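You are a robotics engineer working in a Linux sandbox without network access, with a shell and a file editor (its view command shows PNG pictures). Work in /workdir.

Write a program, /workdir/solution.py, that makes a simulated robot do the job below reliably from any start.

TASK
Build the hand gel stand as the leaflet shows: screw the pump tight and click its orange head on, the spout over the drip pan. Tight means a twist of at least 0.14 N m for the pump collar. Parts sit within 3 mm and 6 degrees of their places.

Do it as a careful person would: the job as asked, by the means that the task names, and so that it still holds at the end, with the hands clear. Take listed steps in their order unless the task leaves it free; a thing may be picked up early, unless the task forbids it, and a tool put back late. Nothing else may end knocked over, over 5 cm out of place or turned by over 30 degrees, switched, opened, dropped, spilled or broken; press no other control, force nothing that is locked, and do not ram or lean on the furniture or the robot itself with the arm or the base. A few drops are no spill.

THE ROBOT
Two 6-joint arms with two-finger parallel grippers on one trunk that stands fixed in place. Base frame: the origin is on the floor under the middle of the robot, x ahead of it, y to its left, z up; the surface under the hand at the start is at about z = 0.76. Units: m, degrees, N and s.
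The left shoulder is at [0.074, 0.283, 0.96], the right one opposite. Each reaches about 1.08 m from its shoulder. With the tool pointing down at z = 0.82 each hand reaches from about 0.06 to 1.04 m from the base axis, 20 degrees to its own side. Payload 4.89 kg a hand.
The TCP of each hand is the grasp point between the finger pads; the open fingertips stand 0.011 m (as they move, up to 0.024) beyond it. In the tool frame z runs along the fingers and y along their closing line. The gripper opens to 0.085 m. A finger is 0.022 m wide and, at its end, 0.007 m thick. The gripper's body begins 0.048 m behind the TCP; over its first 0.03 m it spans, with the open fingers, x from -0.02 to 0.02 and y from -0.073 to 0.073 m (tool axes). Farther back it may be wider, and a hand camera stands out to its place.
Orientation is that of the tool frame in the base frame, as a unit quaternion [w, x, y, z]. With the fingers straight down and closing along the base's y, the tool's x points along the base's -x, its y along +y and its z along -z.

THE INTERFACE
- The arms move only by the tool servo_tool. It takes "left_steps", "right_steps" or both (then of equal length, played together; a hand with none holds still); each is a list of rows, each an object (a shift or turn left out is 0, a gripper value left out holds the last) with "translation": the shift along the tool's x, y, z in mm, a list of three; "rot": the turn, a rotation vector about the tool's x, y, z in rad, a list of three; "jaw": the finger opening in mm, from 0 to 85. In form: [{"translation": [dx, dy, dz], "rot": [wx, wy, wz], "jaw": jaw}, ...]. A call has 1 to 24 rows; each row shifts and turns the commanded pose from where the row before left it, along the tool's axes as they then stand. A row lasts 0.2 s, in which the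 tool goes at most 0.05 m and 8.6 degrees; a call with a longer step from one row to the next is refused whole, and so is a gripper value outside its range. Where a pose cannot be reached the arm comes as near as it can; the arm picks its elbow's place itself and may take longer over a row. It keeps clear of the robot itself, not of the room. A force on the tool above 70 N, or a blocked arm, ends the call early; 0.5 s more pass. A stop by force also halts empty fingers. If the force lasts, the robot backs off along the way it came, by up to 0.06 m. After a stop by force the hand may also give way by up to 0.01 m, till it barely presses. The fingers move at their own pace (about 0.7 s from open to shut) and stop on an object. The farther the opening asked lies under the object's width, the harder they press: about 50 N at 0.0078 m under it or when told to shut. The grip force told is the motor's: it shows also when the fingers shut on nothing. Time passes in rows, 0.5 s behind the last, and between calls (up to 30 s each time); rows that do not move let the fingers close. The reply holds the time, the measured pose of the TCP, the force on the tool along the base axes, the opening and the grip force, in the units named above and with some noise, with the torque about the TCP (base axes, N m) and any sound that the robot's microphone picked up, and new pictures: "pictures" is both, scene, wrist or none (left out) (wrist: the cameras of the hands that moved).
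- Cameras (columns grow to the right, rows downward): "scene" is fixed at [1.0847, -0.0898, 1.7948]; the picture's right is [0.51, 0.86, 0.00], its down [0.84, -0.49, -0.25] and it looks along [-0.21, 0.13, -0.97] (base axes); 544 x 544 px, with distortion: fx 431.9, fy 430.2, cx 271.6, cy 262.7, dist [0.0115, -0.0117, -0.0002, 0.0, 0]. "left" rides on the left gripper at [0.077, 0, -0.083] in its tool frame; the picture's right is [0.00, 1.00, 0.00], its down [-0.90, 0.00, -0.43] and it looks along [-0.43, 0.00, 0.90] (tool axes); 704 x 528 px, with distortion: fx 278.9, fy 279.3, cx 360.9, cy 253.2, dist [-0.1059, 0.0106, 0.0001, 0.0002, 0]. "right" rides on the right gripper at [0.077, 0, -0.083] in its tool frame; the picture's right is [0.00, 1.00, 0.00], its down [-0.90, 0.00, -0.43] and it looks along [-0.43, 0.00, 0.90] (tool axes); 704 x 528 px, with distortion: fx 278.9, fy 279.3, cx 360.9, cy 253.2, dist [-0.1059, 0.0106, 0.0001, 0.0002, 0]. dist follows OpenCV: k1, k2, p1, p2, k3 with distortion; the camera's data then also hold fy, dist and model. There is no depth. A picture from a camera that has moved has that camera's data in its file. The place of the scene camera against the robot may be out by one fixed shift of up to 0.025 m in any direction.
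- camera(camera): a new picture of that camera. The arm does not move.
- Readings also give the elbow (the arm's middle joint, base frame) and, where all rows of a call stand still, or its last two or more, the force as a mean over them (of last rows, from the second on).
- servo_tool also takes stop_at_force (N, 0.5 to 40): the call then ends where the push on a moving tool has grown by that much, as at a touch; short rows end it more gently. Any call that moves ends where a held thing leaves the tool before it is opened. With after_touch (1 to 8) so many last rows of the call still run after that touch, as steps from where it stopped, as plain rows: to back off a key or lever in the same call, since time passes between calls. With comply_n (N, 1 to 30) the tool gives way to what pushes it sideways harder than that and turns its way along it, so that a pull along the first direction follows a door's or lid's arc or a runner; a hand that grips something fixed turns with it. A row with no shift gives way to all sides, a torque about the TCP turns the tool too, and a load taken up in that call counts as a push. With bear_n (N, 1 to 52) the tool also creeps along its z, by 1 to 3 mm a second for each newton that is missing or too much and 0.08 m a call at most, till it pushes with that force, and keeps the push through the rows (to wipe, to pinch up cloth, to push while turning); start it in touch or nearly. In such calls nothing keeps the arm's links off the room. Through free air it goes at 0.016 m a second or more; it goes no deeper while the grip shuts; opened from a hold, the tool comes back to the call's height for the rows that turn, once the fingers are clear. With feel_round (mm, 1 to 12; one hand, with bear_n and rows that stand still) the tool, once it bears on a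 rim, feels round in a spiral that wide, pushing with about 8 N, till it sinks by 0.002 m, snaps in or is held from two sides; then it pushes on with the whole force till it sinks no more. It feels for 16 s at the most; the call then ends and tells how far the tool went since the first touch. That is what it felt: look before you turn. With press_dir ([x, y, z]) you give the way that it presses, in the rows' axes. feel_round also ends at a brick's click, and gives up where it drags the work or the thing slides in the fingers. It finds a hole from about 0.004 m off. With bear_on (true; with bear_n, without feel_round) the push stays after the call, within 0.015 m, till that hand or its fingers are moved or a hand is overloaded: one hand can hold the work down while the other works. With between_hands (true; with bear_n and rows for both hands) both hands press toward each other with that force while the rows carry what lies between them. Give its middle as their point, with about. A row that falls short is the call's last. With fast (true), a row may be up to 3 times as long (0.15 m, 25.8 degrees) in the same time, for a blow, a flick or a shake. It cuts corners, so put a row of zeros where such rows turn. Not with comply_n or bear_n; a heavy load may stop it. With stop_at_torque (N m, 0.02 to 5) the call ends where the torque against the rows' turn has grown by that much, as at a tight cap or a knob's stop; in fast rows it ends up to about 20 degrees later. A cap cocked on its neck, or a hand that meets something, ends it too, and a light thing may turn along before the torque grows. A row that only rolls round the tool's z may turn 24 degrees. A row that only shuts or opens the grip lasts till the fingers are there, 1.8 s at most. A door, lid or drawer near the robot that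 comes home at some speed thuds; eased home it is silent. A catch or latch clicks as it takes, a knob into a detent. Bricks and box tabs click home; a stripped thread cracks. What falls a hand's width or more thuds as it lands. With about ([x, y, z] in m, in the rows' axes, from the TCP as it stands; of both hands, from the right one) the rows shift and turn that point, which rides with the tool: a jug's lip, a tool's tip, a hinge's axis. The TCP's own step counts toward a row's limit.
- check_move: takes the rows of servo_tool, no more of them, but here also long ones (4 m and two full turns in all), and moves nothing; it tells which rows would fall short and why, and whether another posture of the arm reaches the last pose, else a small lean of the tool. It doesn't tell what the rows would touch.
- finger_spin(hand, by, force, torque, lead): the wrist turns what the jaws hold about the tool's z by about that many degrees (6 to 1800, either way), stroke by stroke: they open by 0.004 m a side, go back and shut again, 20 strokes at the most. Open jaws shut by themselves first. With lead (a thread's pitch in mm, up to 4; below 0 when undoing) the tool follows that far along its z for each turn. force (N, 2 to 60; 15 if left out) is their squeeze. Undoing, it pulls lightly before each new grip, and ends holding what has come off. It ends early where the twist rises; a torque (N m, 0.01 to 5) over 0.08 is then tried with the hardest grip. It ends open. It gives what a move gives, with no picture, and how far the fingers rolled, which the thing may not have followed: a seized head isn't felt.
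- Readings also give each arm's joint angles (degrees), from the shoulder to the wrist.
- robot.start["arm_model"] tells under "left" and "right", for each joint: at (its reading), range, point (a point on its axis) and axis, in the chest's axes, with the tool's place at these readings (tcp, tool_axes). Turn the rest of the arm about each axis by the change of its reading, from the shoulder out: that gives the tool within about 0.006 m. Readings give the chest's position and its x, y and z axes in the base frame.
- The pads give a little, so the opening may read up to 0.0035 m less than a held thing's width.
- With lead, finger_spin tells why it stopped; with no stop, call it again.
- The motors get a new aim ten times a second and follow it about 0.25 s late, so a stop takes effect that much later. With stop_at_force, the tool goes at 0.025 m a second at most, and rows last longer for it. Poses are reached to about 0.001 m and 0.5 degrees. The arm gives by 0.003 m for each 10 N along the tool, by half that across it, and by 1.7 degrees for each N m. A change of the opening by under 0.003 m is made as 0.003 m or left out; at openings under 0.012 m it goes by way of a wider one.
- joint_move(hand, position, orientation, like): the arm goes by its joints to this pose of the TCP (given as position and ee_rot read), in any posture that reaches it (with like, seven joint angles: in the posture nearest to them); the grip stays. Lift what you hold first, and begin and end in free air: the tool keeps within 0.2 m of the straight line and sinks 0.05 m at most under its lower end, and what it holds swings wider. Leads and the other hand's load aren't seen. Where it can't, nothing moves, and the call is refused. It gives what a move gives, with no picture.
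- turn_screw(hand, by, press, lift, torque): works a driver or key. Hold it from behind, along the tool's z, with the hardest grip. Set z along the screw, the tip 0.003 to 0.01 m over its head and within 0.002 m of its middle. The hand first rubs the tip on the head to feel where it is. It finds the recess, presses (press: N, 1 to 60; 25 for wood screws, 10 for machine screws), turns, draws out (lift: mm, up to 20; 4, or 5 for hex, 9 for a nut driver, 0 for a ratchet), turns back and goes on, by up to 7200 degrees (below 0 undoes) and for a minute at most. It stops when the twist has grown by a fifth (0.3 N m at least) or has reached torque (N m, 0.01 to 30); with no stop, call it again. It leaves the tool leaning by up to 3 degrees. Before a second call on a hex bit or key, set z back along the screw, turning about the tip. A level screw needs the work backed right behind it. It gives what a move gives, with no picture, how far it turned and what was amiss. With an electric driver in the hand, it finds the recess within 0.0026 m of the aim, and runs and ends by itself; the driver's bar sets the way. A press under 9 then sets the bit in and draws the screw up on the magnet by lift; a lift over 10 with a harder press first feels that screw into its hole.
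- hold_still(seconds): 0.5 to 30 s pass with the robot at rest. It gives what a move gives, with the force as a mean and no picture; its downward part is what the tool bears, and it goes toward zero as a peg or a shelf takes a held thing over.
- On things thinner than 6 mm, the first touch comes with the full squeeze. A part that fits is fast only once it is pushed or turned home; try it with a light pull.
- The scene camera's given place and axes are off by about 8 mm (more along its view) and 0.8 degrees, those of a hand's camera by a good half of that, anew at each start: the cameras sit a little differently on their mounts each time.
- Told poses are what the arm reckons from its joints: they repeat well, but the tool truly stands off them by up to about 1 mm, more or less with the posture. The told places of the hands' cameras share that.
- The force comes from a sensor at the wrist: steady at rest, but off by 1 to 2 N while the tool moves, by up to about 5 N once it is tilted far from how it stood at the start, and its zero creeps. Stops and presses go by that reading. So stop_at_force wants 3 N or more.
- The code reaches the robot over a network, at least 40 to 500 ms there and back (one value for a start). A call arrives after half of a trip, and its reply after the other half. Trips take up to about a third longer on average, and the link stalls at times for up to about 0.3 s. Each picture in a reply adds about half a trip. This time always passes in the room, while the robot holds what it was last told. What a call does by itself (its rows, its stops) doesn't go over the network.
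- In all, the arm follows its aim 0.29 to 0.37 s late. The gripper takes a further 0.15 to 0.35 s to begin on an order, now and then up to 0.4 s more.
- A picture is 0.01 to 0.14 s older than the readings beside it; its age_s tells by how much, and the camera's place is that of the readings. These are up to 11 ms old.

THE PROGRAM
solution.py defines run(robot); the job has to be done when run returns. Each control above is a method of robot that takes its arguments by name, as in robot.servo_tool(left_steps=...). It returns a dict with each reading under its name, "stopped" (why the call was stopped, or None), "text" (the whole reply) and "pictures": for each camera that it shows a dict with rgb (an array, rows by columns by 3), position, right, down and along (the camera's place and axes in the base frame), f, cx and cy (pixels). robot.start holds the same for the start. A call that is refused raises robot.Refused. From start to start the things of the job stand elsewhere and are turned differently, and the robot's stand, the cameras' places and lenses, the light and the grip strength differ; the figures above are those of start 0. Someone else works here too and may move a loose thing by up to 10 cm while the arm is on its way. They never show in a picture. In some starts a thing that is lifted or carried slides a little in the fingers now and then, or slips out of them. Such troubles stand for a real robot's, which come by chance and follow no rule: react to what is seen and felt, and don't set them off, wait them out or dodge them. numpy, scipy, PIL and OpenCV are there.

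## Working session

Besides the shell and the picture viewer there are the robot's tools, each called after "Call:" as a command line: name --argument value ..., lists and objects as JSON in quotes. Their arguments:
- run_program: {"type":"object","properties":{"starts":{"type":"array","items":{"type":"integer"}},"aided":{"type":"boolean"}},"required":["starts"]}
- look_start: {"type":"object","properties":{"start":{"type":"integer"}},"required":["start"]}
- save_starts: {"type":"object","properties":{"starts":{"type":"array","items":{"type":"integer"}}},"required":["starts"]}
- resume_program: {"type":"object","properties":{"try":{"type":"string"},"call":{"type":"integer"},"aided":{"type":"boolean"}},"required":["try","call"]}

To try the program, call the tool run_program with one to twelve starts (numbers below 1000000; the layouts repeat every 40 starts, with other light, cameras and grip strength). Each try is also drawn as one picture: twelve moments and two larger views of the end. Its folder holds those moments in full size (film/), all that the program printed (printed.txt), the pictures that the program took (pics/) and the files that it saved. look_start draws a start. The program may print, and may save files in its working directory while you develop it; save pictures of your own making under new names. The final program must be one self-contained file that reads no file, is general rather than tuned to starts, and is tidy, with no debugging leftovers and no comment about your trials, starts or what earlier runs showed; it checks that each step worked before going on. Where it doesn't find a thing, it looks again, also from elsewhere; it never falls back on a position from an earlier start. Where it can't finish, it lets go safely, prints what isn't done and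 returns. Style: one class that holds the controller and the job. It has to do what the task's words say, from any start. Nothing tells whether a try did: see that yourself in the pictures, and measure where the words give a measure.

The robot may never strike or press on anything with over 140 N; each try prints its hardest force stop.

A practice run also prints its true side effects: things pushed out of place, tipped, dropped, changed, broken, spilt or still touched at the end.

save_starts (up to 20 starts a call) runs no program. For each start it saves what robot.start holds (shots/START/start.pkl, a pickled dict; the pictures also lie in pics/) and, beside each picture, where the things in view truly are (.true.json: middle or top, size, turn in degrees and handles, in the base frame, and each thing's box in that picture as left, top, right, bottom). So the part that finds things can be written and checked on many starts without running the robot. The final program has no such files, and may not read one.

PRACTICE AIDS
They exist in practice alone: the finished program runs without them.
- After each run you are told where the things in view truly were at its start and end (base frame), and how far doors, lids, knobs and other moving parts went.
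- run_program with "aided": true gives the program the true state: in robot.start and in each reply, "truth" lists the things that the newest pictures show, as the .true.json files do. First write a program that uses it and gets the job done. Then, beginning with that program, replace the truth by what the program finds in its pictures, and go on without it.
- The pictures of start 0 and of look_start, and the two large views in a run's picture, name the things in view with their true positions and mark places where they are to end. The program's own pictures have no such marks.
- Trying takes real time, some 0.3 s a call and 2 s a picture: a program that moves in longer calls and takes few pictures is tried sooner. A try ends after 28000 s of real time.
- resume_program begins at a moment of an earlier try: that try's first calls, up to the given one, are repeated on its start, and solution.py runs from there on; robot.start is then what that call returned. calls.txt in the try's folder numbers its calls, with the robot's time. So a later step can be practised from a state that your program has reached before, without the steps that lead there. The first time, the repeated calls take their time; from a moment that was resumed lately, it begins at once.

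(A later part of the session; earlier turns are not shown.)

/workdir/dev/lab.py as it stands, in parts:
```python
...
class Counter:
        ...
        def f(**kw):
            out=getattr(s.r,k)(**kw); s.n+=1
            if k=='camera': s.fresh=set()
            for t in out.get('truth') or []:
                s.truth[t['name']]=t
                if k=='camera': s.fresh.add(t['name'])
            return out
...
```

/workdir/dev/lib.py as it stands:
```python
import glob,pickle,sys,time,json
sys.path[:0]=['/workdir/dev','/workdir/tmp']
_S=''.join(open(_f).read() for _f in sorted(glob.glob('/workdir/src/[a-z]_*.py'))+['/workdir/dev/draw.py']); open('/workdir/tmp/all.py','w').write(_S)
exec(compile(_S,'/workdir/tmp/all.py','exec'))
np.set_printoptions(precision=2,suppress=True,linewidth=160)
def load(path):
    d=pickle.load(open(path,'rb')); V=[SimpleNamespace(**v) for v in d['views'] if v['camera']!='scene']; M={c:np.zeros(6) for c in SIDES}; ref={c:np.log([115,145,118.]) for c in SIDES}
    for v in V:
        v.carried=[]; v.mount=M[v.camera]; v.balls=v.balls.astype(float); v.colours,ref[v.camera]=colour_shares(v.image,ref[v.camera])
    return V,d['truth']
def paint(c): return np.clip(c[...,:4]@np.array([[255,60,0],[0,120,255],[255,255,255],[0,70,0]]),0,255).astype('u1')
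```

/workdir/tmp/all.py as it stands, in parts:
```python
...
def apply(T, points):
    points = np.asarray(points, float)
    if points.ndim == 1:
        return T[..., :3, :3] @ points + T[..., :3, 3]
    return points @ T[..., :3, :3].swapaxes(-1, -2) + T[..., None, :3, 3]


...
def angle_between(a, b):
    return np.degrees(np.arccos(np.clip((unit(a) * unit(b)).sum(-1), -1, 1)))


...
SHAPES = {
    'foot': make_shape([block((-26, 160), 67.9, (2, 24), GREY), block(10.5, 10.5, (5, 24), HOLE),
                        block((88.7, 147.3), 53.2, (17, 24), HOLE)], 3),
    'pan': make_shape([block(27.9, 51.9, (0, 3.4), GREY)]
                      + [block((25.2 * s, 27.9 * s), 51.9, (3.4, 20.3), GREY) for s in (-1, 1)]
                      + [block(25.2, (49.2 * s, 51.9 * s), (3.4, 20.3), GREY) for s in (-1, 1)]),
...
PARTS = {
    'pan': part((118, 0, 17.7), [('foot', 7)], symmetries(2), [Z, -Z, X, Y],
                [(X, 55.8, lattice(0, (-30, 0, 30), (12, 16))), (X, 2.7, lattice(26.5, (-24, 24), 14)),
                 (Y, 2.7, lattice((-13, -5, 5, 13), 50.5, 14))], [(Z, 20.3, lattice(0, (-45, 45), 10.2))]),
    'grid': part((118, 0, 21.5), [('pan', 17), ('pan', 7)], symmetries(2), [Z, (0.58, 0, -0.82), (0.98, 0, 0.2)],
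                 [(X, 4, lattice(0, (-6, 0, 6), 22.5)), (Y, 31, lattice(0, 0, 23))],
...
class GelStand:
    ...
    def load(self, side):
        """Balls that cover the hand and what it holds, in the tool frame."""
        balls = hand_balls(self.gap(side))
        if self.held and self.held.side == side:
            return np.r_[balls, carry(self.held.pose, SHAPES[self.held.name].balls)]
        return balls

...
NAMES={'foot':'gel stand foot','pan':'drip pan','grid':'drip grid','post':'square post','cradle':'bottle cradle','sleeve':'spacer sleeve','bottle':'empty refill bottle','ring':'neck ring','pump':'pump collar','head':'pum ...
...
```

View /workdir/tmp/o.png

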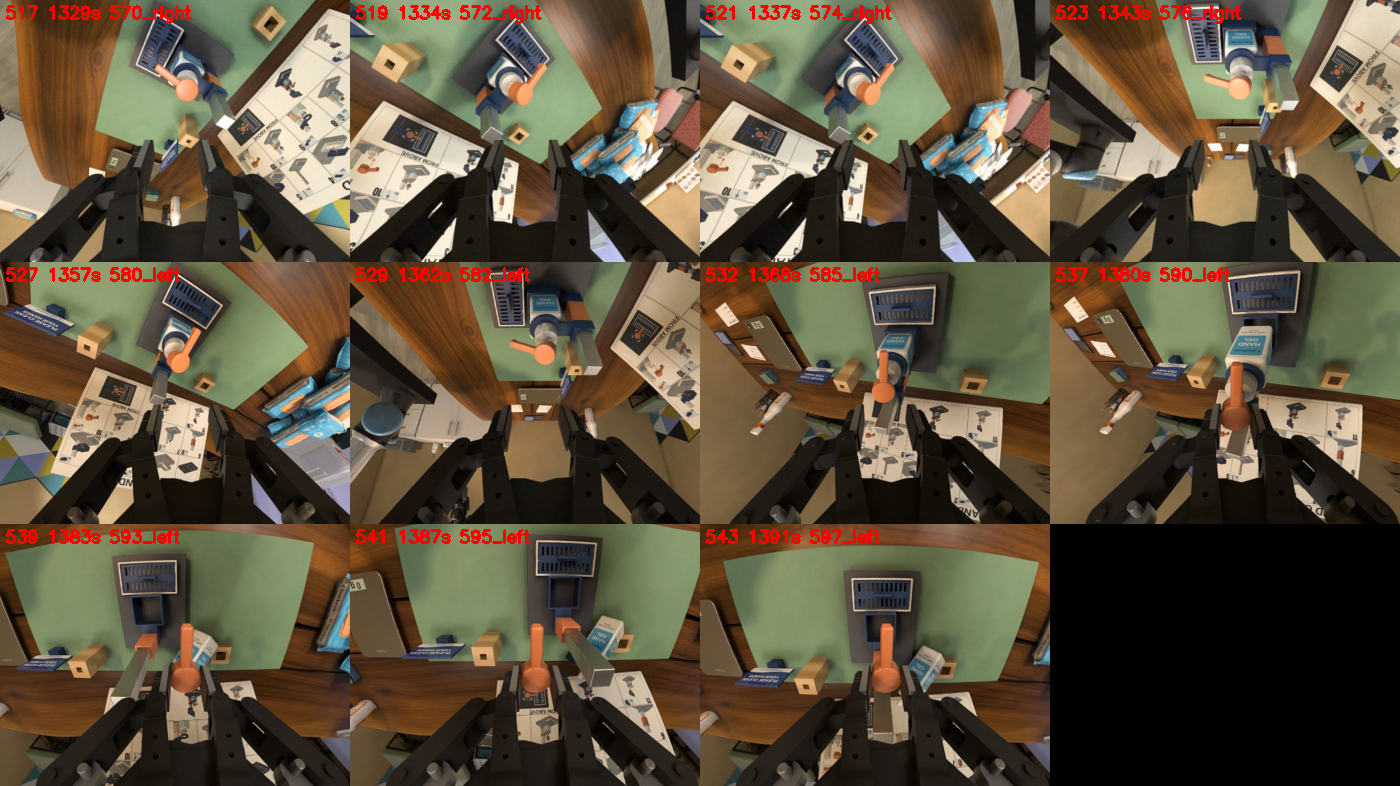

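```bash
cd /workdir && grep -h "CHECK head" runs/04[234]_*/log.txt | awk '{$1="";$2="";print}' | tr '\n' ';' | sed 's/CHECK head//g; s/  */ /g'; echo; grep -h "head" runs/044_start22/log.txt runs/042_start27/log.txt runs/043_start27/log.txt 2>/dev/null | cut -c1-220
```

```text
 True [0.8 0.1 0.8]; True [ 2.8 -0.6 1.6]; True [ 0.2 -0.1 0.6]; True [ 0.8 -0.5 0.8]; True [ 1.6 -0.2 2.7]; True [0.7 0.5 1.3]; True [ 2.3 -0.8 1.7]; True [ 0.7 -0.2 1. ]; True [ 1. -0.5 1.3]; True [0.8 0.3 1.1]; True [ 1. -0.5 0.4]; True [ 1.2 -0.1 0.5]; True [0.6 0.4 0.7]; False [ 2.3 0.6 21.5]; True [2.9 0.2 3.1]; True [1.3 0.2 0.8]; True [1.7 0.2 0.7]; True [ 1. -0.3 1.3]; True [ 0.2 -1.1 1.4]; True [1.1 0.3 1.4]; True [ 2.2 -0.5 1.4]; True [1.2 0.1 1. ]; True [2.1 0.4 0.6]; True [0.7 0.2 1.1]; True [ 2. -0.1 0.4]; True [1.5 0.2 0.5]; True [ 0.3 -0.1 1.1]; True [ 1.5 -0.3 1.1]; True [ 1.5 -0.1 0.2]; True [0.5 0.1 0.5]; True [ 1.8 -0.4 0.7]; True [ 1.4 -0.3 1.1]; True [0.8 0.5 0.6]; True [1.7 0.2 0.6]; True [1.4 0.1 1.7]; False [0.7 4.3 0.8]; True [ 1. -0.4 0.9];
[568 1388] MARK head
[572 1395]   locate head right 0.79/432 [ 531.  -116.6  760.1] moved 0.5 tilt 0.5 err[-0.1 -0.1  0.2]
[575 1403]   leg head right final w 28.4 cost 14 tilt 16>15 last 0.84/223 all 0.82 [-0.1 -0.1 -0.5 -0.1  0.2 -0. ]
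[580 1413]   hold head gap 28.8/17 | 0.56/214 [ 0.1 -0.1 -0.1 -0.9  0.5  0. ] | 0.72/214 [ 0.6  0.2  0.4 -0.3 -1.8  2.2] err[ 0.9  0.4 -1.9]
[584 1419]   hold head gap 28.8/17 | 0.69/214 [-0.1 -0.  -0.1  0.3  0.5  0.7] | 0.71/214 [-0.3 -0.  -0.5  0.2  1.4  1.4] err[ 1.  -0.6 -2.1]
[586 1422]   hold head gap 28.8/16 | 0.71/214 [-0.1 -0.1 -0.1 -0.1  0.9  0.5] | 0.71/219 [-0.1 -0.1 -0.4 -0.1  1.   0.6] err[ 0.5 -0.6 -1.5]
[588 1428]   lower head aside [0. 0.] h 8.5 off [0.6 0.3] F [-0.6 -0.4  0.6] stop
[604 1453] MARK head
[608 1460]   measure 2 | foot 0.82/545 [ 0.2 -0.6  0. ] err[-0.2 -0.   0.5] | head 0.82/429 [-0.9 -1.4 -0.4 -0.1 -0.1 -0.7] err[ 0.1 -0.6 -1.7]
[608 1460] CHECK head True [ 1.8 -0.4  0.7]
[668 1597] END cpu 139 rss 296 ['pan', 'grid', 'post', 'cradle', 'sleeve', 'bottle', 'ring', 'pump', 'head', 'sign']
```

```bash
cd /workdir && f=$(grep -l "CHECK head False \[ 2.3" runs/04[234]_*/log.txt); echo $f; grep -A40 "MARK head" $f | head -48 | cut -c1-200
```

```text
runs/043_start22/log.txt
[471 1186] MARK head
[475 1194]   locate head right 0.79/432 [ 531.  -116.4  760.1] moved 1.0 tilt 0.4 err[-0.1  0.1  0.2]
[478 1201]   leg head right final w 28.4 cost 14 tilt 15>15 last 0.85/223 all 0.83 [-0.1 -0.  -0.5  0.   0.1 -0. ]
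[483 1212]   hold head gap 28.8/16 | 0.48/211 [ 0.   0.1 -0.1  0.3  1.9  0.7] | 0.53/211 [ 1.3  0.3  0.2  0.3 -1.9  1.3] | 0.69/211 [ 1.   0.3  1.6  0.4 -3.   3.3] err[ 2.1  0.3 -3.3]
[487 1218]   hold head gap 28.8/16 | 0.62/211 [-0.3  0.  -0.3  0.1  0.9  0.8] | 0.65/211 [-0.2  0.1 -1.4  0.2  1.6  1.3] | 0.64/211 [-0.2  0.1 -1.4  0.2  1.6  1.3] err[ 1.6 -1.6 -3.2]
[487 1218]   measure 2 | foot 0.88/553 [-0.3  0.3 -0.1] err[-0.1 -0.7  0.3] | pump 0.79/450 [-0.4 -1.5  0.5  0.1  0.   0.8] err[ 0.2 -0.3 -0.6]
[489 1221]   hold head gap 28.8/16 | 0.73/210 [-0.1 -0.1 -0.2 -0.1  0.7  0.6] | 0.72/213 [ 0.3 -0.  -1.4 -0.   1.1  0.9] err[ 0.9 -1.9 -2.4]
[489 1221]   measure 3 | foot 0.89/826 [-0.  -0.1  0.1] err[-0.  -0.7  0.4] | pump 0.78/668 [-0.3 -1.4  0.5  0.2  0.1  0.2] err[ 0.2 -0.4 -0.6]
[491 1226]   lower head aside [0. 0.] h 9.4 off [-0.5  0.2] F [-1.1 -0.4  0.8] stop
[510 1256]   press limit 42 sunk 13.6
[512 1260] MARK head
[517 1268]   measure 2 | foot 0.79/540 [ 0.2 -0.7 -0. ] err[-0.2  0.1  0.4] | head 0.39/429 [ 0.8 -1.2 -5.4  0.2  0.3 -0.2] err[-0.8 -0.7 -6.8]
[517 1268] CHECK head False [ 2.3  0.6 21.5]
[535 1298] HEARD snap
[540 1307]   press limit 55 sunk 9.4
[545 1316]   measure 2 | foot 0.80/572 [-0.3  0.5 -0.1] err[ 0.1 -0.4  0.4] | head 0.36/406 [-1.9 -0.6  6.2 13.6 16.  -1. ] err[ 0.5 -1.1 -0.7]
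[545 1316] CHECK head True [2.9 0.2 3.1]
[545 1316] MARK sign
[550 1329]   locate sign right 0.76/1223 [ 804.9 -285.7  770.6] moved 0.8 tilt 0.3 err[-0.3 -0.7 -1. ]
[553 1336]   leg sign right final w 5.0 cost 10 tilt 0>0 last 0.82/541 all 0.79 [-0.2  0.   0.2  0.   0.4 -0.1]
[558 1346]   hold sign gap 4.8/45 | 0.83/333 [ 0.2 -0.  -0.2 -0.1 -0.5 -0.2] | 0.83/334 [ 0.6 -0.  -0.6 -0.1 -0.5 -0.2] err[-0.2 -0.4 -0.5]
[563 1355]   hold sign gap 4.8/46 | 0.77/339 [ 0.2 -0.1 -0.3  0.3  0.4  0.1] | 0.77/339 [ 0.5 -0.1 -0.9  0.3  0.4  0.1] err[-0.2 -0.4 -0.2]
[563 1355]   measure 2 | foot 0.91/347 [ 0.1 -0.1 -0.1] err[ 0.1 -0.2  0.5] | post 0.84/209 [-0.6 -0.3 -0.6 -0.1  0.3 -0.8] err[ 0.2 -0.2 -1.1]
[565 1358]   hold sign gap 4.8/46 | 0.76/344 [ 0.1 -0.2 -0.4 -0.5 -0.   0. ] | 0.78/335 [ 0.7  0.  -2.3 -0.1  0.1  0. ] err[-0.  -0.4 -0.1]
[565 1358]   measure 3 | foot 0.84/565 [ 0.  -0.1 -0. ] err[ 0.1 -0.   0.5] | post 0.83/229 [-0.7 -0.5 -0.5 -0.2  0.3 -0.8] err[ 0.3 -0.1 -1. ]
[570 1370]   lower sign aside [0. 0.] h 0.5 off [0.4 0.4] F [-0.7  0.6  1.8] stop
[572 1374] MARK sign
[576 1386]   measure 2 | foot 0.87/237 [ 0.2  0.2 -0.1] err[-0.2  0.   0.5] | sign 0.80/1173 [-0.6 -0.1  0.2  0.3  0.6 -0.2] err[-0.2 -0.1 -0.2]
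[576 1386] CHECK sign True [0.3 0.2 0.7]
[576 1386] MARK put back
[577 1391] END cpu 116 rss 283 ['pan', 'grid', 'post', 'cradle', 'sleeve', 'bottle', 'ring', 'pump', 'head', 'sign']
```

```bash
cd /workdir && cat tmp/u1.py; python - <<'EOF'
import pickle
d=pickle.load(open('shots/0/start.pkl','rb'))
import json,glob
print(open(glob.glob('shots/0/pics/*scene.true.json')[0]).read()[:1500])
EOF
```

```text
exec(open('/workdir/dev/lib.py').read())
import os
def job(run,n=None):
    ns=sorted(int(f[6:-4]) for f in os.listdir(run) if f.startswith('state_')); n=ns[-1] if n is None else max(k for k in ns if k<=n)
    d=pickle.load(open(f'{run}/state_{n}.pkl','rb')); J=GelStand.__new__(GelStand); J.__dict__.update(d); J.grasps=GR; return J
def view(run,n):
    d=pickle.load(open(f'{run}/views/{n}.pkl','rb')); v=SimpleNamespace(**d); v.image=cv2.imdecode(v.image,1); v.balls=v.balls.astype(float); v.carried=[(SHAPES[a],b) for a,b in v.carried]
    v.colours,_=colour_shares(v.image,np.log([115,145,118.])); return v
GR={n:make_grasps(n) for n in PARTS}
{"time_s": 0.0, "things": [{"name": "drip pan", "centre": [0.968, -0.139, 0.777], "size": [0.104, 0.056, 0.021], "yaw": -96.0, "tilt": 12, "foot_top_z": [0.76, 0.794], "box": [202, 315, 252, 356]}, {"name": "drip grid", "centre": [0.802, -0.284, 0.78], "size": [0.096, 0.048, 0.029], "yaw": -129.0, "tilt": 7, "foot_top_z": [0.76, 0.8], "box": [119, 294, 162, 319]}, {"name": "square post", "centre": [0.695, -0.08, 0.866], "size": [0.02, 0.02, 0.19], "yaw": 90.0, "tilt": 0, "foot_top_z": [0.771, 0.961], "box": [172, 195, 198, 231]}, {"name": "bottle cradle", "centre": [0.852, -0.089, 0.786], "size": [0.056, 0.099, 0.03], "yaw": -122.0, "tilt": 0, "foot_top_z": [0.771, 0.801], "box": [208, 261, 234, 304]}, {"name": "spacer sleeve", "centre":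 [0.597, -0.189, 0.774], "size": [0.028, 0.028, 0.056], "yaw": -108.0, "tilt": 90, "foot_top_z": [0.76, 0.788], "box": [130, 205, 146, 231]}, {"name": "empty refill bottle", "centre": [0.802, 0.277, 0.826], "size": [0.048, 0.048, 0.111], "yaw": -63.0, "tilt": 0, "foot_top_z": [0.771, 0.882], "box": [326, 170, 356, 207]}, {"name": "neck ring", "centre": [0.866, 0.396, 0.781], "size": [0.048, 0.095, 0.02], "yaw": 100.0, "tilt": 0, "foot_top_z": [0.771, 0.791], "box": [373, 175, 407, 209]}, {"name": "hand gel sign", "centre": [0.642, 0.334, 0.816], "size": [0.11, 0.03, 0.09], "yaw": -113.0, "tilt": 0, "foot_top_z": [0.771, 0.86], "box": [303, 115, 349, 144]}, {"name": "pump collar", "centre": [0.63, 0.186, 0.777], "size": [0.034, 0.034, 0.121], "
```

```bash
cd /workdir && cat > tmp/h3.py <<'EOF'
exec(open('/workdir/tmp/u1.py').read())
# yaw/tilt of a held part against the truth, as believed before each hold check
name=sys.argv[1]
for run in sys.argv[2:]:
    ns=sorted(int(f[:-4]) for f in os.listdir(run+'/views')); key=None; line=''
    for n in ns:
        d=pickle.load(open(f'{run}/views/{n}.pkl','rb')); h=d['held']
        if not h or h['name']!=name or h['side']!=d['camera'] or not h['final']: continue
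        k=h['start'].tobytes()
        if k!=key: key=k; G0=h['pose']; line+='\n%s w%.0f ax%4.0f tilt%3.0f:'%(run[5:],h['width'],np.degrees(np.arctan2(inv(G0)[0,1],inv(G0)[1,1])),angle_between(G0[:3,2],-Z))
        t=d['truth'].get(NAMES[name])
        if t:
            T=d['tool']@G0; yaw=np.degrees(np.arctan2(T[1,0],T[0,0]))+90; m=360/len(PARTS[name].same)
            line+=' [%d %+.0f t%d/%.0f %s]'%(n,(t['yaw']-yaw+m/2)%m-m/2,t['tilt'],angle_between(T[:3,2],Z),'%.0f'%norm(apply(T,SHAPES[name].middle)-1000*np.array(t['centre'])))
    print(line,end='')
EOF
python tmp/h3.py head runs/04[234]_*
```

```text
042_start0 w28 ax  -0 tilt  0: [492 +1 t0/1 1] [494 +0 t1/1 1] [496 +0 t1/1 1] [498 +0 t1/0 1]
042_start1 w28 ax  -0 tilt 15: [560 +1 t0/1 1] [562 +0 t0/1 1] [564 +0 t0/1 1] [566 +1 t0/1 1]
042_start10 w28 ax  -0 tilt  0: [502 -2 t0/1 2] [505 -2 t1/0 1] [507 -2 t1/0 1] [509 -1 t0/1 1]
042_start11 w28 ax -20 tilt  0: [569 +1 t0/1 1] [571 +1 t1/1 1] [573 +1 t1/1 1] [575 +1 t0/1 0]
042_start12 w28 ax   0 tilt  0: [634 +0 t2/1 1] [636 +0 t2/1 1] [638 +0 t2/1 1] [640 +1 t1/2 1]
042_start14 w28 ax  -0 tilt 30: [495 -0 t0/0 1] [497 -1 t1/0 0] [499 -1 t1/0 0] [501 -1 t0/1 1]
042_start19 w28 ax  20 tilt  0: [467 -1 t0/2 1] [469 -1 t1/1 1] [471 -1 t1/1 1] [473 -1 t2/1 1]
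042_start25 w28 ax   0 tilt 15: [486 -0 t0/1 1] [488 -0 t0/1 1] [491 -0 t0/1 1] [493 -0 t0/2 1]
042_start28 w28 ax  -0 tilt  0: [517 +0 t0/1 1] [519 -0 t1/1 1] [521 -0 t1/1 1] [523 -0 t2/1 1]
042_start31 w28 ax  -0 tilt  0: [798 -0 t0/1 1] [800 +0 t1/1 1] [802 +0 t1/1 1] [804 -0 t2/1 0]
042_start39 w28 ax  -0 tilt  0: [543 -0 t0/0 1] [546 +0 t0/0 1] [549 +0 t1/1 2] [551 +0 t1/1 1]
042_start8 w28 ax  -0 tilt  0: [478 -1 t0/1 1] [480 +0 t1/1 1] [483 +0 t1/1 1] [485 -0 t0/1 1]
043_start20 w28 ax   0 tilt  0: [490 +1 t0/1 1] [492 +0 t1/1 0] [494 +0 t1/1 1] [496 +1 t1/0 1]
043_start22 w28 ax-140 tilt 15: [483 -5 t0/1 3] [485 -5 t4/3 4] [487 -6 t4/3 3] [489 -6 t2/2 4]
043_start29 w28 ax  20 tilt 15: [484 -1 t0/0 1] [486 -1 t1/1 1] [488 -1 t1/1 0] [490 -1 t1/1 1]
043_start3 w28 ax 180 tilt  0: [446 -1 t0/0 1] [448 -1 t1/1 1] [450 -1 t1/1 1] [452 -1 t1/1 1]
043_start32 w28 ax  -0 tilt 15: [1116 +0 t0/1 1] [1118 +1 t1/1 1] [1120 +1 t1/1 2] [1122 +1 t1/0 1]
043_start34 w28 ax 180 tilt  0: [422 -1 t0/0 2] [424 -1 t1/1 1] [426 -1 t1/1 2] [428 -0 t1/1 1]
043_start35 w28 ax 180 tilt  0: [531 +0 t4/1 1] [533 +0 t3/1 1] [535 +0 t3/1 1] [537 +0 t2/3 1]
043_start38 w28 ax   0 tilt 15: [604 -0 t0/0 1] [606 +0 t1/0 1] [608 +0 t1/0 1] [610 -0 t0/0 1]
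043_start41 w28 ax  -0 tilt 15: [864 -0 t1/1 1] [866 +1 t1/1 1] [868 +1 t1/1 1] [870 +1 t0/1 1]
043_start52 w28 ax   0 tilt  0: [525 -1 t0/1 1] [527 -1 t0/1 1] [529 -1 t0/1 1] [531 -1 t0/1 1]
043_start7 w28 ax 180 tilt  0: [452 -0 t0/0 1] [454 +1 t1/1 1] [456 +0 t1/1 1] [458 +1 t1/1 1]
044_start13 w28 ax 180 tilt  0: [463 -0 t0/0 1] [465 +0 t1/1 1] [467 +0 t1/1 0] [469 +0 t1/1 1]
044_start15 w28 ax 160 tilt 30: [647 +0 t0/1 1] [650 +0 t0/1 1] [652 +0 t0/1 1] [654 +0 t1/1 1]
044_start17 w28 ax  -0 tilt 15: [512 -0 t0/1 1] [514 +0 t1/1 1] [516 +0 t1/1 1] [518 +0 t0/1 1]
044_start18 w28 ax  -0 tilt  0: [460 -0 t0/1 1] [462 +0 t0/2 1] [465 +0 t0/1 1] [467 -0 t1/1 1]
044_start2 w28 ax   0 tilt  0: [651 +0 t0/1 1] [653 +0 t1/0 1] [655 +0 t1/0 2] [657 +0 t0/1 1]
044_start21 w28 ax  -0 tilt  0: [626 -0 t0/1 2] [628 +0 t1/0 2] [630 +0 t1/0 2] [632 -0 t1/1 1]
044_start22 w28 ax-140 tilt 15: [580 -4 t0/1 2] [582 -4 t3/2 3] [584 -4 t3/2 2] [586 -4 t2/1 2]
044_start26 w28 ax -20 tilt 15: [470 +0 t0/1 1] [472 -0 t1/0 2] [474 -0 t1/0 2] [476 -0 t2/1 2]
044_start4 w28 ax 180 tilt  0: [552 +0 t0/0 1] [555 +0 t1/1 1] [557 +0 t1/1 1] [559 +0 t2/1 1]
044_start5 w28 ax 160 tilt 15: [623 -1 t0/1 1] [625 -1 t0/0 1] [627 -2 t0/0 1] [629 -2 t0/0 1]
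044_start6 w28 ax 180 tilt  0: [532 -1 t0/1 1] [535 -1 t1/0 1] [537 -1 t1/0 2] [539 -1 t3/3 2]
044_start9 w28 ax 180 tilt  0: [453 +1 t0/1 2] [455 +0 t1/1 2] [457 +0 t1/1 2] [459 +1 t0/1 2]
```

```bash
cd /workdir && for d in runs/04[234]_*; do echo -n "$(grep -c 'HEARD snap' $d/log.txt) "; done; echo; grep -h HEARD runs/04[234]_*/log.txt | cut -d' ' -f4- | sort | uniq -c; sed -n '/^58[6-9] /p;/^59[0-9] /p;/^60[0-4] /p' runs/044_start22/moves.txt | cut -c1-170; sed -n '/^49[0-9] /p;/^50[0-9] /p;/^51[0-2] /p' runs/043_start22/moves.txt | cut -c1-170; grep -h "press limit" runs/04[234]_*/log.txt | awk '{printf "%s/%s ",$5,$7}'
```

```text
1 1 1 1 1 1 1 1 1 1 1 1 1 1 0 1 1 1 1 1 1 1 1 1 1 1 1 1 1 1 1 1 1 1 1 1 
     35 snap
      3 thud
587 1424.3 r 7 line insert [702.6 -17.  965. ] gap 28.8/17 F [-0.6 -0.1  0.3] M -0.01 -0.06 0.03  
588 1427.5 r 16 line lower [702.7 -16.9 959.3] gap 28.8/16 F [-0.6 -0.4  0.6] M 0.07 -0.05 0.06 stopped in row 13 (right hand): the force on the tool changed by as much a
589 1429.2 r 3 set_jaw click_on [702.7 -16.9 959.3] gap 28.8/46 F [-0.6 -0.2  0.4] M 0.01 -0.03 0.05  
590 1430.7 r 4 line press [702.7 -16.8 959.3] gap 28.8/46 F [-1.  -0.4  3.9] M 0.04 -0.01 0.05  
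591 1432.2 r 4 line press [702.7 -16.7 958.6] gap 28.8/46 F [-1.4 -0.8  7.9] M 0.06 -0.03 0.05  
592 1433.6 r 4 line press [702.7 -16.6 957.8] gap 28.8/46 F [-1.1 -0.8 10.6] M -0.01 -0.01 0.05  
593 1435.1 r 4 line press [702.6 -16.7 956.8] gap 28.8/46 F [-1.4 -0.2 12.5] M 0.05 -0.05 0.05  
594 1436.6 r 4 line press [702.7 -16.7 956. ] gap 28.8/46 F [-1.3 -0.7 16.9] M -0.03 -0.01 0.04  
595 1438.0 r 4 line press [702.8 -16.8 955.9] gap 28.8/46 F [-1.6 -0.3 19.9] M 0.00 -0.02 0.05  
596 1439.5 r 4 line press [702.7 -16.8 954.6] gap 28.8/46 F [-1.6 -0.1 23.9] M -0.04 -0.05 0.04  
597 1441.0 r 4 line press [702.8 -16.7 954.5] gap 28.8/46 F [-2.4 -0.4 27.5] M -0.08 -0.03 0.03  
598 1442.5 r 4 line press [702.8 -16.4 950.5] gap 28.8/47 F [-1.6 -1.1 27.7] M -0.01 -0.05 0.04  snap
599 1443.9 r 4 line press [702.6 -16.1 950.4] gap 28.8/46 F [-1.  -1.6 29.4] M 0.01 -0.03 0.04  
600 1446.0 r 7 line press [702.7 -16.5 950.6] gap 28.8/46 F [ 0.   0.2 11.6] M 0.14 -0.14 0.05  
601 1447.7 r 5 line press [702.4 -16.9 950.7] gap 28.8/46 F [0.6 0.9 4.3] M 0.13 -0.09 0.05  
602 1449.2 r 4 line press [702.6 -16.8 950.7] gap 28.8/46 F [-0.2  0.   2.9] M 0.10 -0.07 0.05  
603 1451.0 r 3 set_jaw let_go [702.3 -17.1 949.8] gap 40.0/0 F [-0.   0.2  1. ] M -0.01 0.03 0.02  
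604 1453.3 r 8 line back_out [692.6  -9.2 998.5] gap 40.0/0 F [-0.5 -0.5 -0.1] M 0.07 -0.07 0.04  
490 1223.5 r 7 line insert [700.2 -16.5 965.7] gap 28.8/16 F [-0.6 -0.3  0.3] M 0.05 -0.06 0.06  
491 1226.5 r 16 line lower [700.1 -16.2 960.8] gap 28.8/17 F [-1.1 -0.4  0.8] M 0.01 -0.11 0.07 stopped in row 12 (right hand): the force on the tool changed by as much a
492 1228.1 r 3 set_jaw click_on [700.  -16.2 960.9] gap 28.8/46 F [-1.  -0.2  0.1] M -0.04 -0.12 0.06  
493 1229.6 r 4 line press [700.1 -16.1 960.8] gap 28.8/46 F [-1.4 -0.4  5.1] M -0.05 -0.15 0.05  
494 1231.1 r 4 line press [700.2 -16.  960.7] gap 28.8/46 F [-1.9 -0.8  9. ] M -0.07 -0.14 0.05  
495 1232.5 r 4 line press [700.3 -15.8 960.7] gap 28.8/46 F [-2.3 -1.  12.7] M -0.11 -0.15 0.05  
496 1234.0 r 4 line press [700.6 -15.6 960.5] gap 28.8/46 F [-3.2 -1.2 17.7] M -0.12 -0.20 0.05  
497 1235.5 r 4 line press [700.5 -15.7 960.4] gap 28.4/46 F [-3.2 -0.6 21.7] M -0.03 -0.17 0.05  
498 1237.0 r 4 line press [700.5 -15.7 960.3] gap 28.8/46 F [-3.4 -0.6 25.3] M -0.09 -0.19 0.05  
499 1238.4 r 4 line press [699.6 -15.2 954.6] gap 28.8/46 F [-4.6  0.4 26. ] M 0.04 0.05 0.08  
500 1239.9 r 4 line press [699.3 -15.1 954.4] gap 28.8/46 F [-5.3  0.1 25.4] M -0.02 0.02 0.08  
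501 1241.4 r 4 line press [699.2 -15.  954.4] gap 28.8/46 F [-5.4 -0.3 29.3] M -0.05 0.06 0.07  
502 1242.9 r 4 line press [699.2 -14.8 954.3] gap 28.8/46 F [-5.7 -0.6 33. ] M -0.06 0.05 0.07  
503 1244.3 r 4 line press [699.3 -14.7 954.1] gap 28.8/46 F [-6.  -0.9 38.2] M -0.06 0.03 0.07  
504 1245.8 r 4 line press [699.7 -14.4 952. ] gap 28.8/46 F [-5.7 -0.7 39.4] M 0.06 -0.02 0.08  
505 1247.3 r 4 line press [699.8 -14.4 951.7] gap 28.8/46 F [-6.  -0.2 41.3] M 0.04 0.01 0.06  
506 1248.8 r 4 line press [699.9 -14.6 949.2] gap 28.8/46 F [-4.9 -0.9 41.5] M 0.02 0.04 0.08  
507 1250.2 r 4 line press [699.9 -14.7 947.3] gap 28.8/46 F [-4.1 -1.2 43. ] M -0.04 0.06 0.06  
508 1252.7 r 9 line press [699.7 -15.3 946.9] gap 28.8/46 F [-1.1  1.  16. ] M 0.07 -0.09 0.05  
509 1254.4 r 5 line press [699.5 -15.7 947. ] gap 28.8/45 F [-0.1  0.6  5.8] M 0.09 -0.07 0.05  
510 1255.9 r 4 line press [699.4 -16.4 947.6] gap 28.8/45 F [0.1 0.2 2.5] M 0.08 -0.07 0.05  
511 1257.5 r 3 set_jaw let_go [699.5 -16.3 946.5] gap 40.8/0 F [-0.3 -0.4  0.8] M 0.08 0.02 0.03  
512 1260.0 r 9 line back_out [689.9  -9.2 994.8] gap 40.8/0 F [-0.4 -0.2 -0.4] M 0.02 -0.01 0.00  
42/8.5 42/8.2 42/9.2 40/8.1 37/7.8 41/8.5 31/8.6 30/7.5 36/8.0 40/7.7 34/7.9 35/7.7 31/7.6 42/13.6 55/9.4 33/8.0 35/8.2 32/7.7 41/8.7 42/7.5 37/8.8 37/9.1 39/9.2 34/9.1 37/8.6 35/7.9 34/8.5 32/7.9 42/8.3 40/8.3 42/8.9 40/8.7 34/8.2 36/7.0 38/9.2 31/4.7 55/4.5 
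```

```bash
cd /workdir && python tmp/h3.py bottle runs/04[234]_* | grep -v "w48" ; echo; python tmp/h3.py ring runs/04[234]_* | grep -v "w30"; echo; grep -h "post" runs/044_start22/log.txt | cut -c1-200 | head -20
```

```text
042_start0 w27 ax  30 tilt  0: [296 -0 t0/0 3] [298 -0 t0/0 4] [300 -0 t0/0 3] [302 -0 t0/1 3]
042_start1 w27 ax  30 tilt  0: [330 +0 t0/1 5] [332 -0 t0/1 4] [334 -0 t0/1 4] [336 -0 t0/1 4]
042_start10 w27 ax  30 tilt  0: [305 -0 t0/0 3] [307 +0 t2/1 4] [309 +0 t2/1 4] [311 -0 t0/0 4]
042_start11 w27 ax-150 tilt 15: [329 -2 t1/1 5] [331 -2 t0/0 4]
042_start12 w27 ax  30 tilt  0: [471 +1 t0/0 4] [473 +1 t0/0 4] [475 +1 t0/0 4] [477 +0 t1/1 4]
042_start14 w27 ax  30 tilt  0: [324 +2 t1/1 5] [326 +1 t0/0 5] [328 +1 t0/0 4] [330 +1 t0/0 4]
042_start19 w27 ax  30 tilt  0: [282 -0 t0/1 3] [284 +0 t0/0 3] [286 +0 t0/0 3] [288 +0 t0/0 3]
042_start25 w27 ax  30 tilt 15: [234 +0 t0/0 3] [236 +4 t0/0 4] [238 +4 t0/0 3] [240 +4 t0/1 4]
042_start28 w27 ax  30 tilt  0: [319 -1 t0/0 4] [321 -0 t0/0 3] [323 -1 t1/1 4] [325 -1 t0/1 3]
042_start31 w27 ax  30 tilt  0: [628 +0 t0/0 3] [630 +1 t0/1 4] [632 +1 t0/0 3] [634 +1 t0/0 4]
042_start39 w27 ax  90 tilt 60: [346 -35 t90/90 1] [348 -0 t0/1 1] [350 -0 t0/1 1] [352 -0 t0/1 1]
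042_start8 w27 ax  30 tilt  0: [315 +0 t0/0 3] [317 +0 t0/1 4] [319 +0 t0/1 3] [321 +0 t0/1 2]
043_start22 w27 ax-180 tilt 45: [279 +4 t90/90 1] [282 -0 t0/1 1] [284 -0 t0/1 1] [286 +0 t0/1 0]
043_start29 w27 ax  90 tilt 60: [234 +31 t90/91 3] [237 +1 t1/1 3] [239 +1 t1/1 3] [241 +1 t2/3 3]
043_start32 w27 ax  90 tilt 60: [254 +7 t90/90 1] [257 -0 t1/0 1] [259 -0 t1/0 1]
043_start32 w27 ax-120 tilt 60: [915 -0 t107/107 0] [918 -0 t2/0 1] [920 -0 t2/0 1] [922 +0 t1/2 1]
043_start35 w27 ax-150 tilt 45: [284 -1 t75/75 1] [287 -1 t1/1 1] [290 -1 t1/1 1] [292 -1 t1/1 1]
043_start38 w27 ax  30 tilt  0: [350 -0 t0/1 1] [353 -0 t0/0 2] [355 -0 t0/0 1] [357 -0 t0/0 1]
043_start41 w27 ax  30 tilt  0: [543 -0 t0/0 3] [545 -0 t1/1 3] [547 -0 t1/1 4] [549 -0 t0/0 4]
043_start52 w27 ax  30 tilt  0: [324 -1 t0/0 4] [326 -0 t0/1 3] [328 -0 t0/1 3] [330 -0 t0/1 4]
044_start15 w27 ax-180 tilt 45: [431 -24 t90/90 1] [434 -1 t0/0 1] [436 -1 t0/1 1] [438 -1 t0/0 2]
044_start17 w27 ax  30 tilt  0: [236 -0 t0/0 3] [238 -0 t1/1 3] [240 -0 t1/1 3] [242 -0 t0/0 3]
044_start18 w27 ax  30 tilt  0: [262 -0 t0/0 3] [264 -1 t0/0 3] [266 -0 t0/0 3] [268 -0 t0/0 3]
044_start2 w27 ax  30 tilt  0: [275 -0 t0/1 4] [278 -0 t0/1 4] [280 +0 t0/1 3] [282 +0 t0/1 3]
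044_start21 w27 ax  30 tilt  0: [283 -0 t0/0 4] [285 -0 t0/0 4] [287 -0 t0/0 3] [289 -0 t0/0 4]
044_start22 w27 ax-180 tilt 45: [383 -29 t90/91 0] [386 +0 t0/1 1] [388 +1 t0/1 0] [390 +1 t0/1 1]
044_start26 w27 ax  30 tilt  0: [275 +0 t0/0 3] [277 +1 t0/0 3] [279 +1 t0/0 3] [281 +0 t0/0 3]
044_start5 w27 ax-120 tilt 75: [370 -0 t90/91 0] [373 -0 t0/1 1] [375 -0 t0/1 2] [378 -0 t90/91 1]
044_start9 w27 ax 150 tilt 45: [246 -27 t89/89 2] [250 +1 t0/2 4] [252 +1 t0/2 4] [254 +0 t1/2 3]



[42 98]   recognise post True 0.75
[93 249]   review low ['post 0.62/135', 'pump 0.17/171']
[118 301] MARK post
[122 310]   locate post left 0.79/666 [805.2 129.9 770.5] moved 1.3 tilt 0.1 err[ 0.  -0.  -0.5]
[126 320]   leg post left final w 19.8 cost 10 tilt 0>0 last 0.87/133 all 0.80 [ 0.2 -0.1  0.1  0.  -0.  -0.1]
[131 330]   hold post gap 20.0/19 | 0.74/160 [ 0.2 -0.   0.1 -0.   0.  -0.5] | 0.75/164 [ 0.8 -0.1 -0.6 -0.1 -0.  -0.5] err[ 0.  -0.1 -0.3]
[135 335]   hold post gap 20.0/18 | 0.68/151 [-0.4  0.1 -0.2  0.1 -1.1  0.2] | 0.76/154 [-1.   0.6 -0.5  0.5 -1.4  0.2] err[2.9 0.3 0.2]
[137 337]   hold post gap 20.0/18 | 0.75/156 [ 0.   0.1  0.  -0.2  0.4  0.2] | 0.69/167 [ 1.2  0.2 -0.2  0.2  1.3  0.4] err[ 2.3  0.1 -0.6]
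[140 344]   lower post aside [0. 0.] h 19.2 off [0.  0.1] F [0.8 0.1 0.2] stop
[143 350]   lower post aside [ 1.1 -0. ] h 19.0 off [ 1.4 -0.6] F [ 0.8  0.1 -0.1] stop
[146 356]   lower post aside [0.  1.1] h 19.3 off [0.1 1.5] F [ 0.5 -0.1  1.1] stop
[151 365]   lower post aside [-0.  -1.1] h 19.1 off [ 0.3 -1.2] F [0.1 0.1 0.8] stop
[154 371]   lower post aside [-1.1  0. ] h 19.3 off [-1.6 -0.2] F [0.8 0.3 0.4] stop
[157 377]   lower post aside [1.1 1.1] h 19.1 off [1.2 0.7] F [1.  0.1 0.2] stop
[160 384]   lower post aside [ 1.1 -1.1] h 19.2 off [ 1.4 -1.4] F [ 0.5 -0.3 -0.1] stop
[163 390]   lower post aside [-1.1  1.1] h 19.3 off [-1.1  1.5] F [1.  0.1 0.1] stop
[168 399]   lower post aside [-1.1 -1.1] h 19.1 off [-0.5 -1.1] F [0.3 0.5 0.5] stop
[171 406]   lower post aside [ 2.2 -0. ] h 19.1 off [ 2.8 -0.2] F [ 0.8 -0.4  0.4] stop
[174 412]   lower post aside [0.  2.2] h 19.1 off [0.1 2.1] F [0.9 0.4 0.7] stop
[177 419]   lower post aside [-0.  -2.2] h 19.6 off [ 0.8 -2.4] F [1.2 0.3 1.1] stop
```

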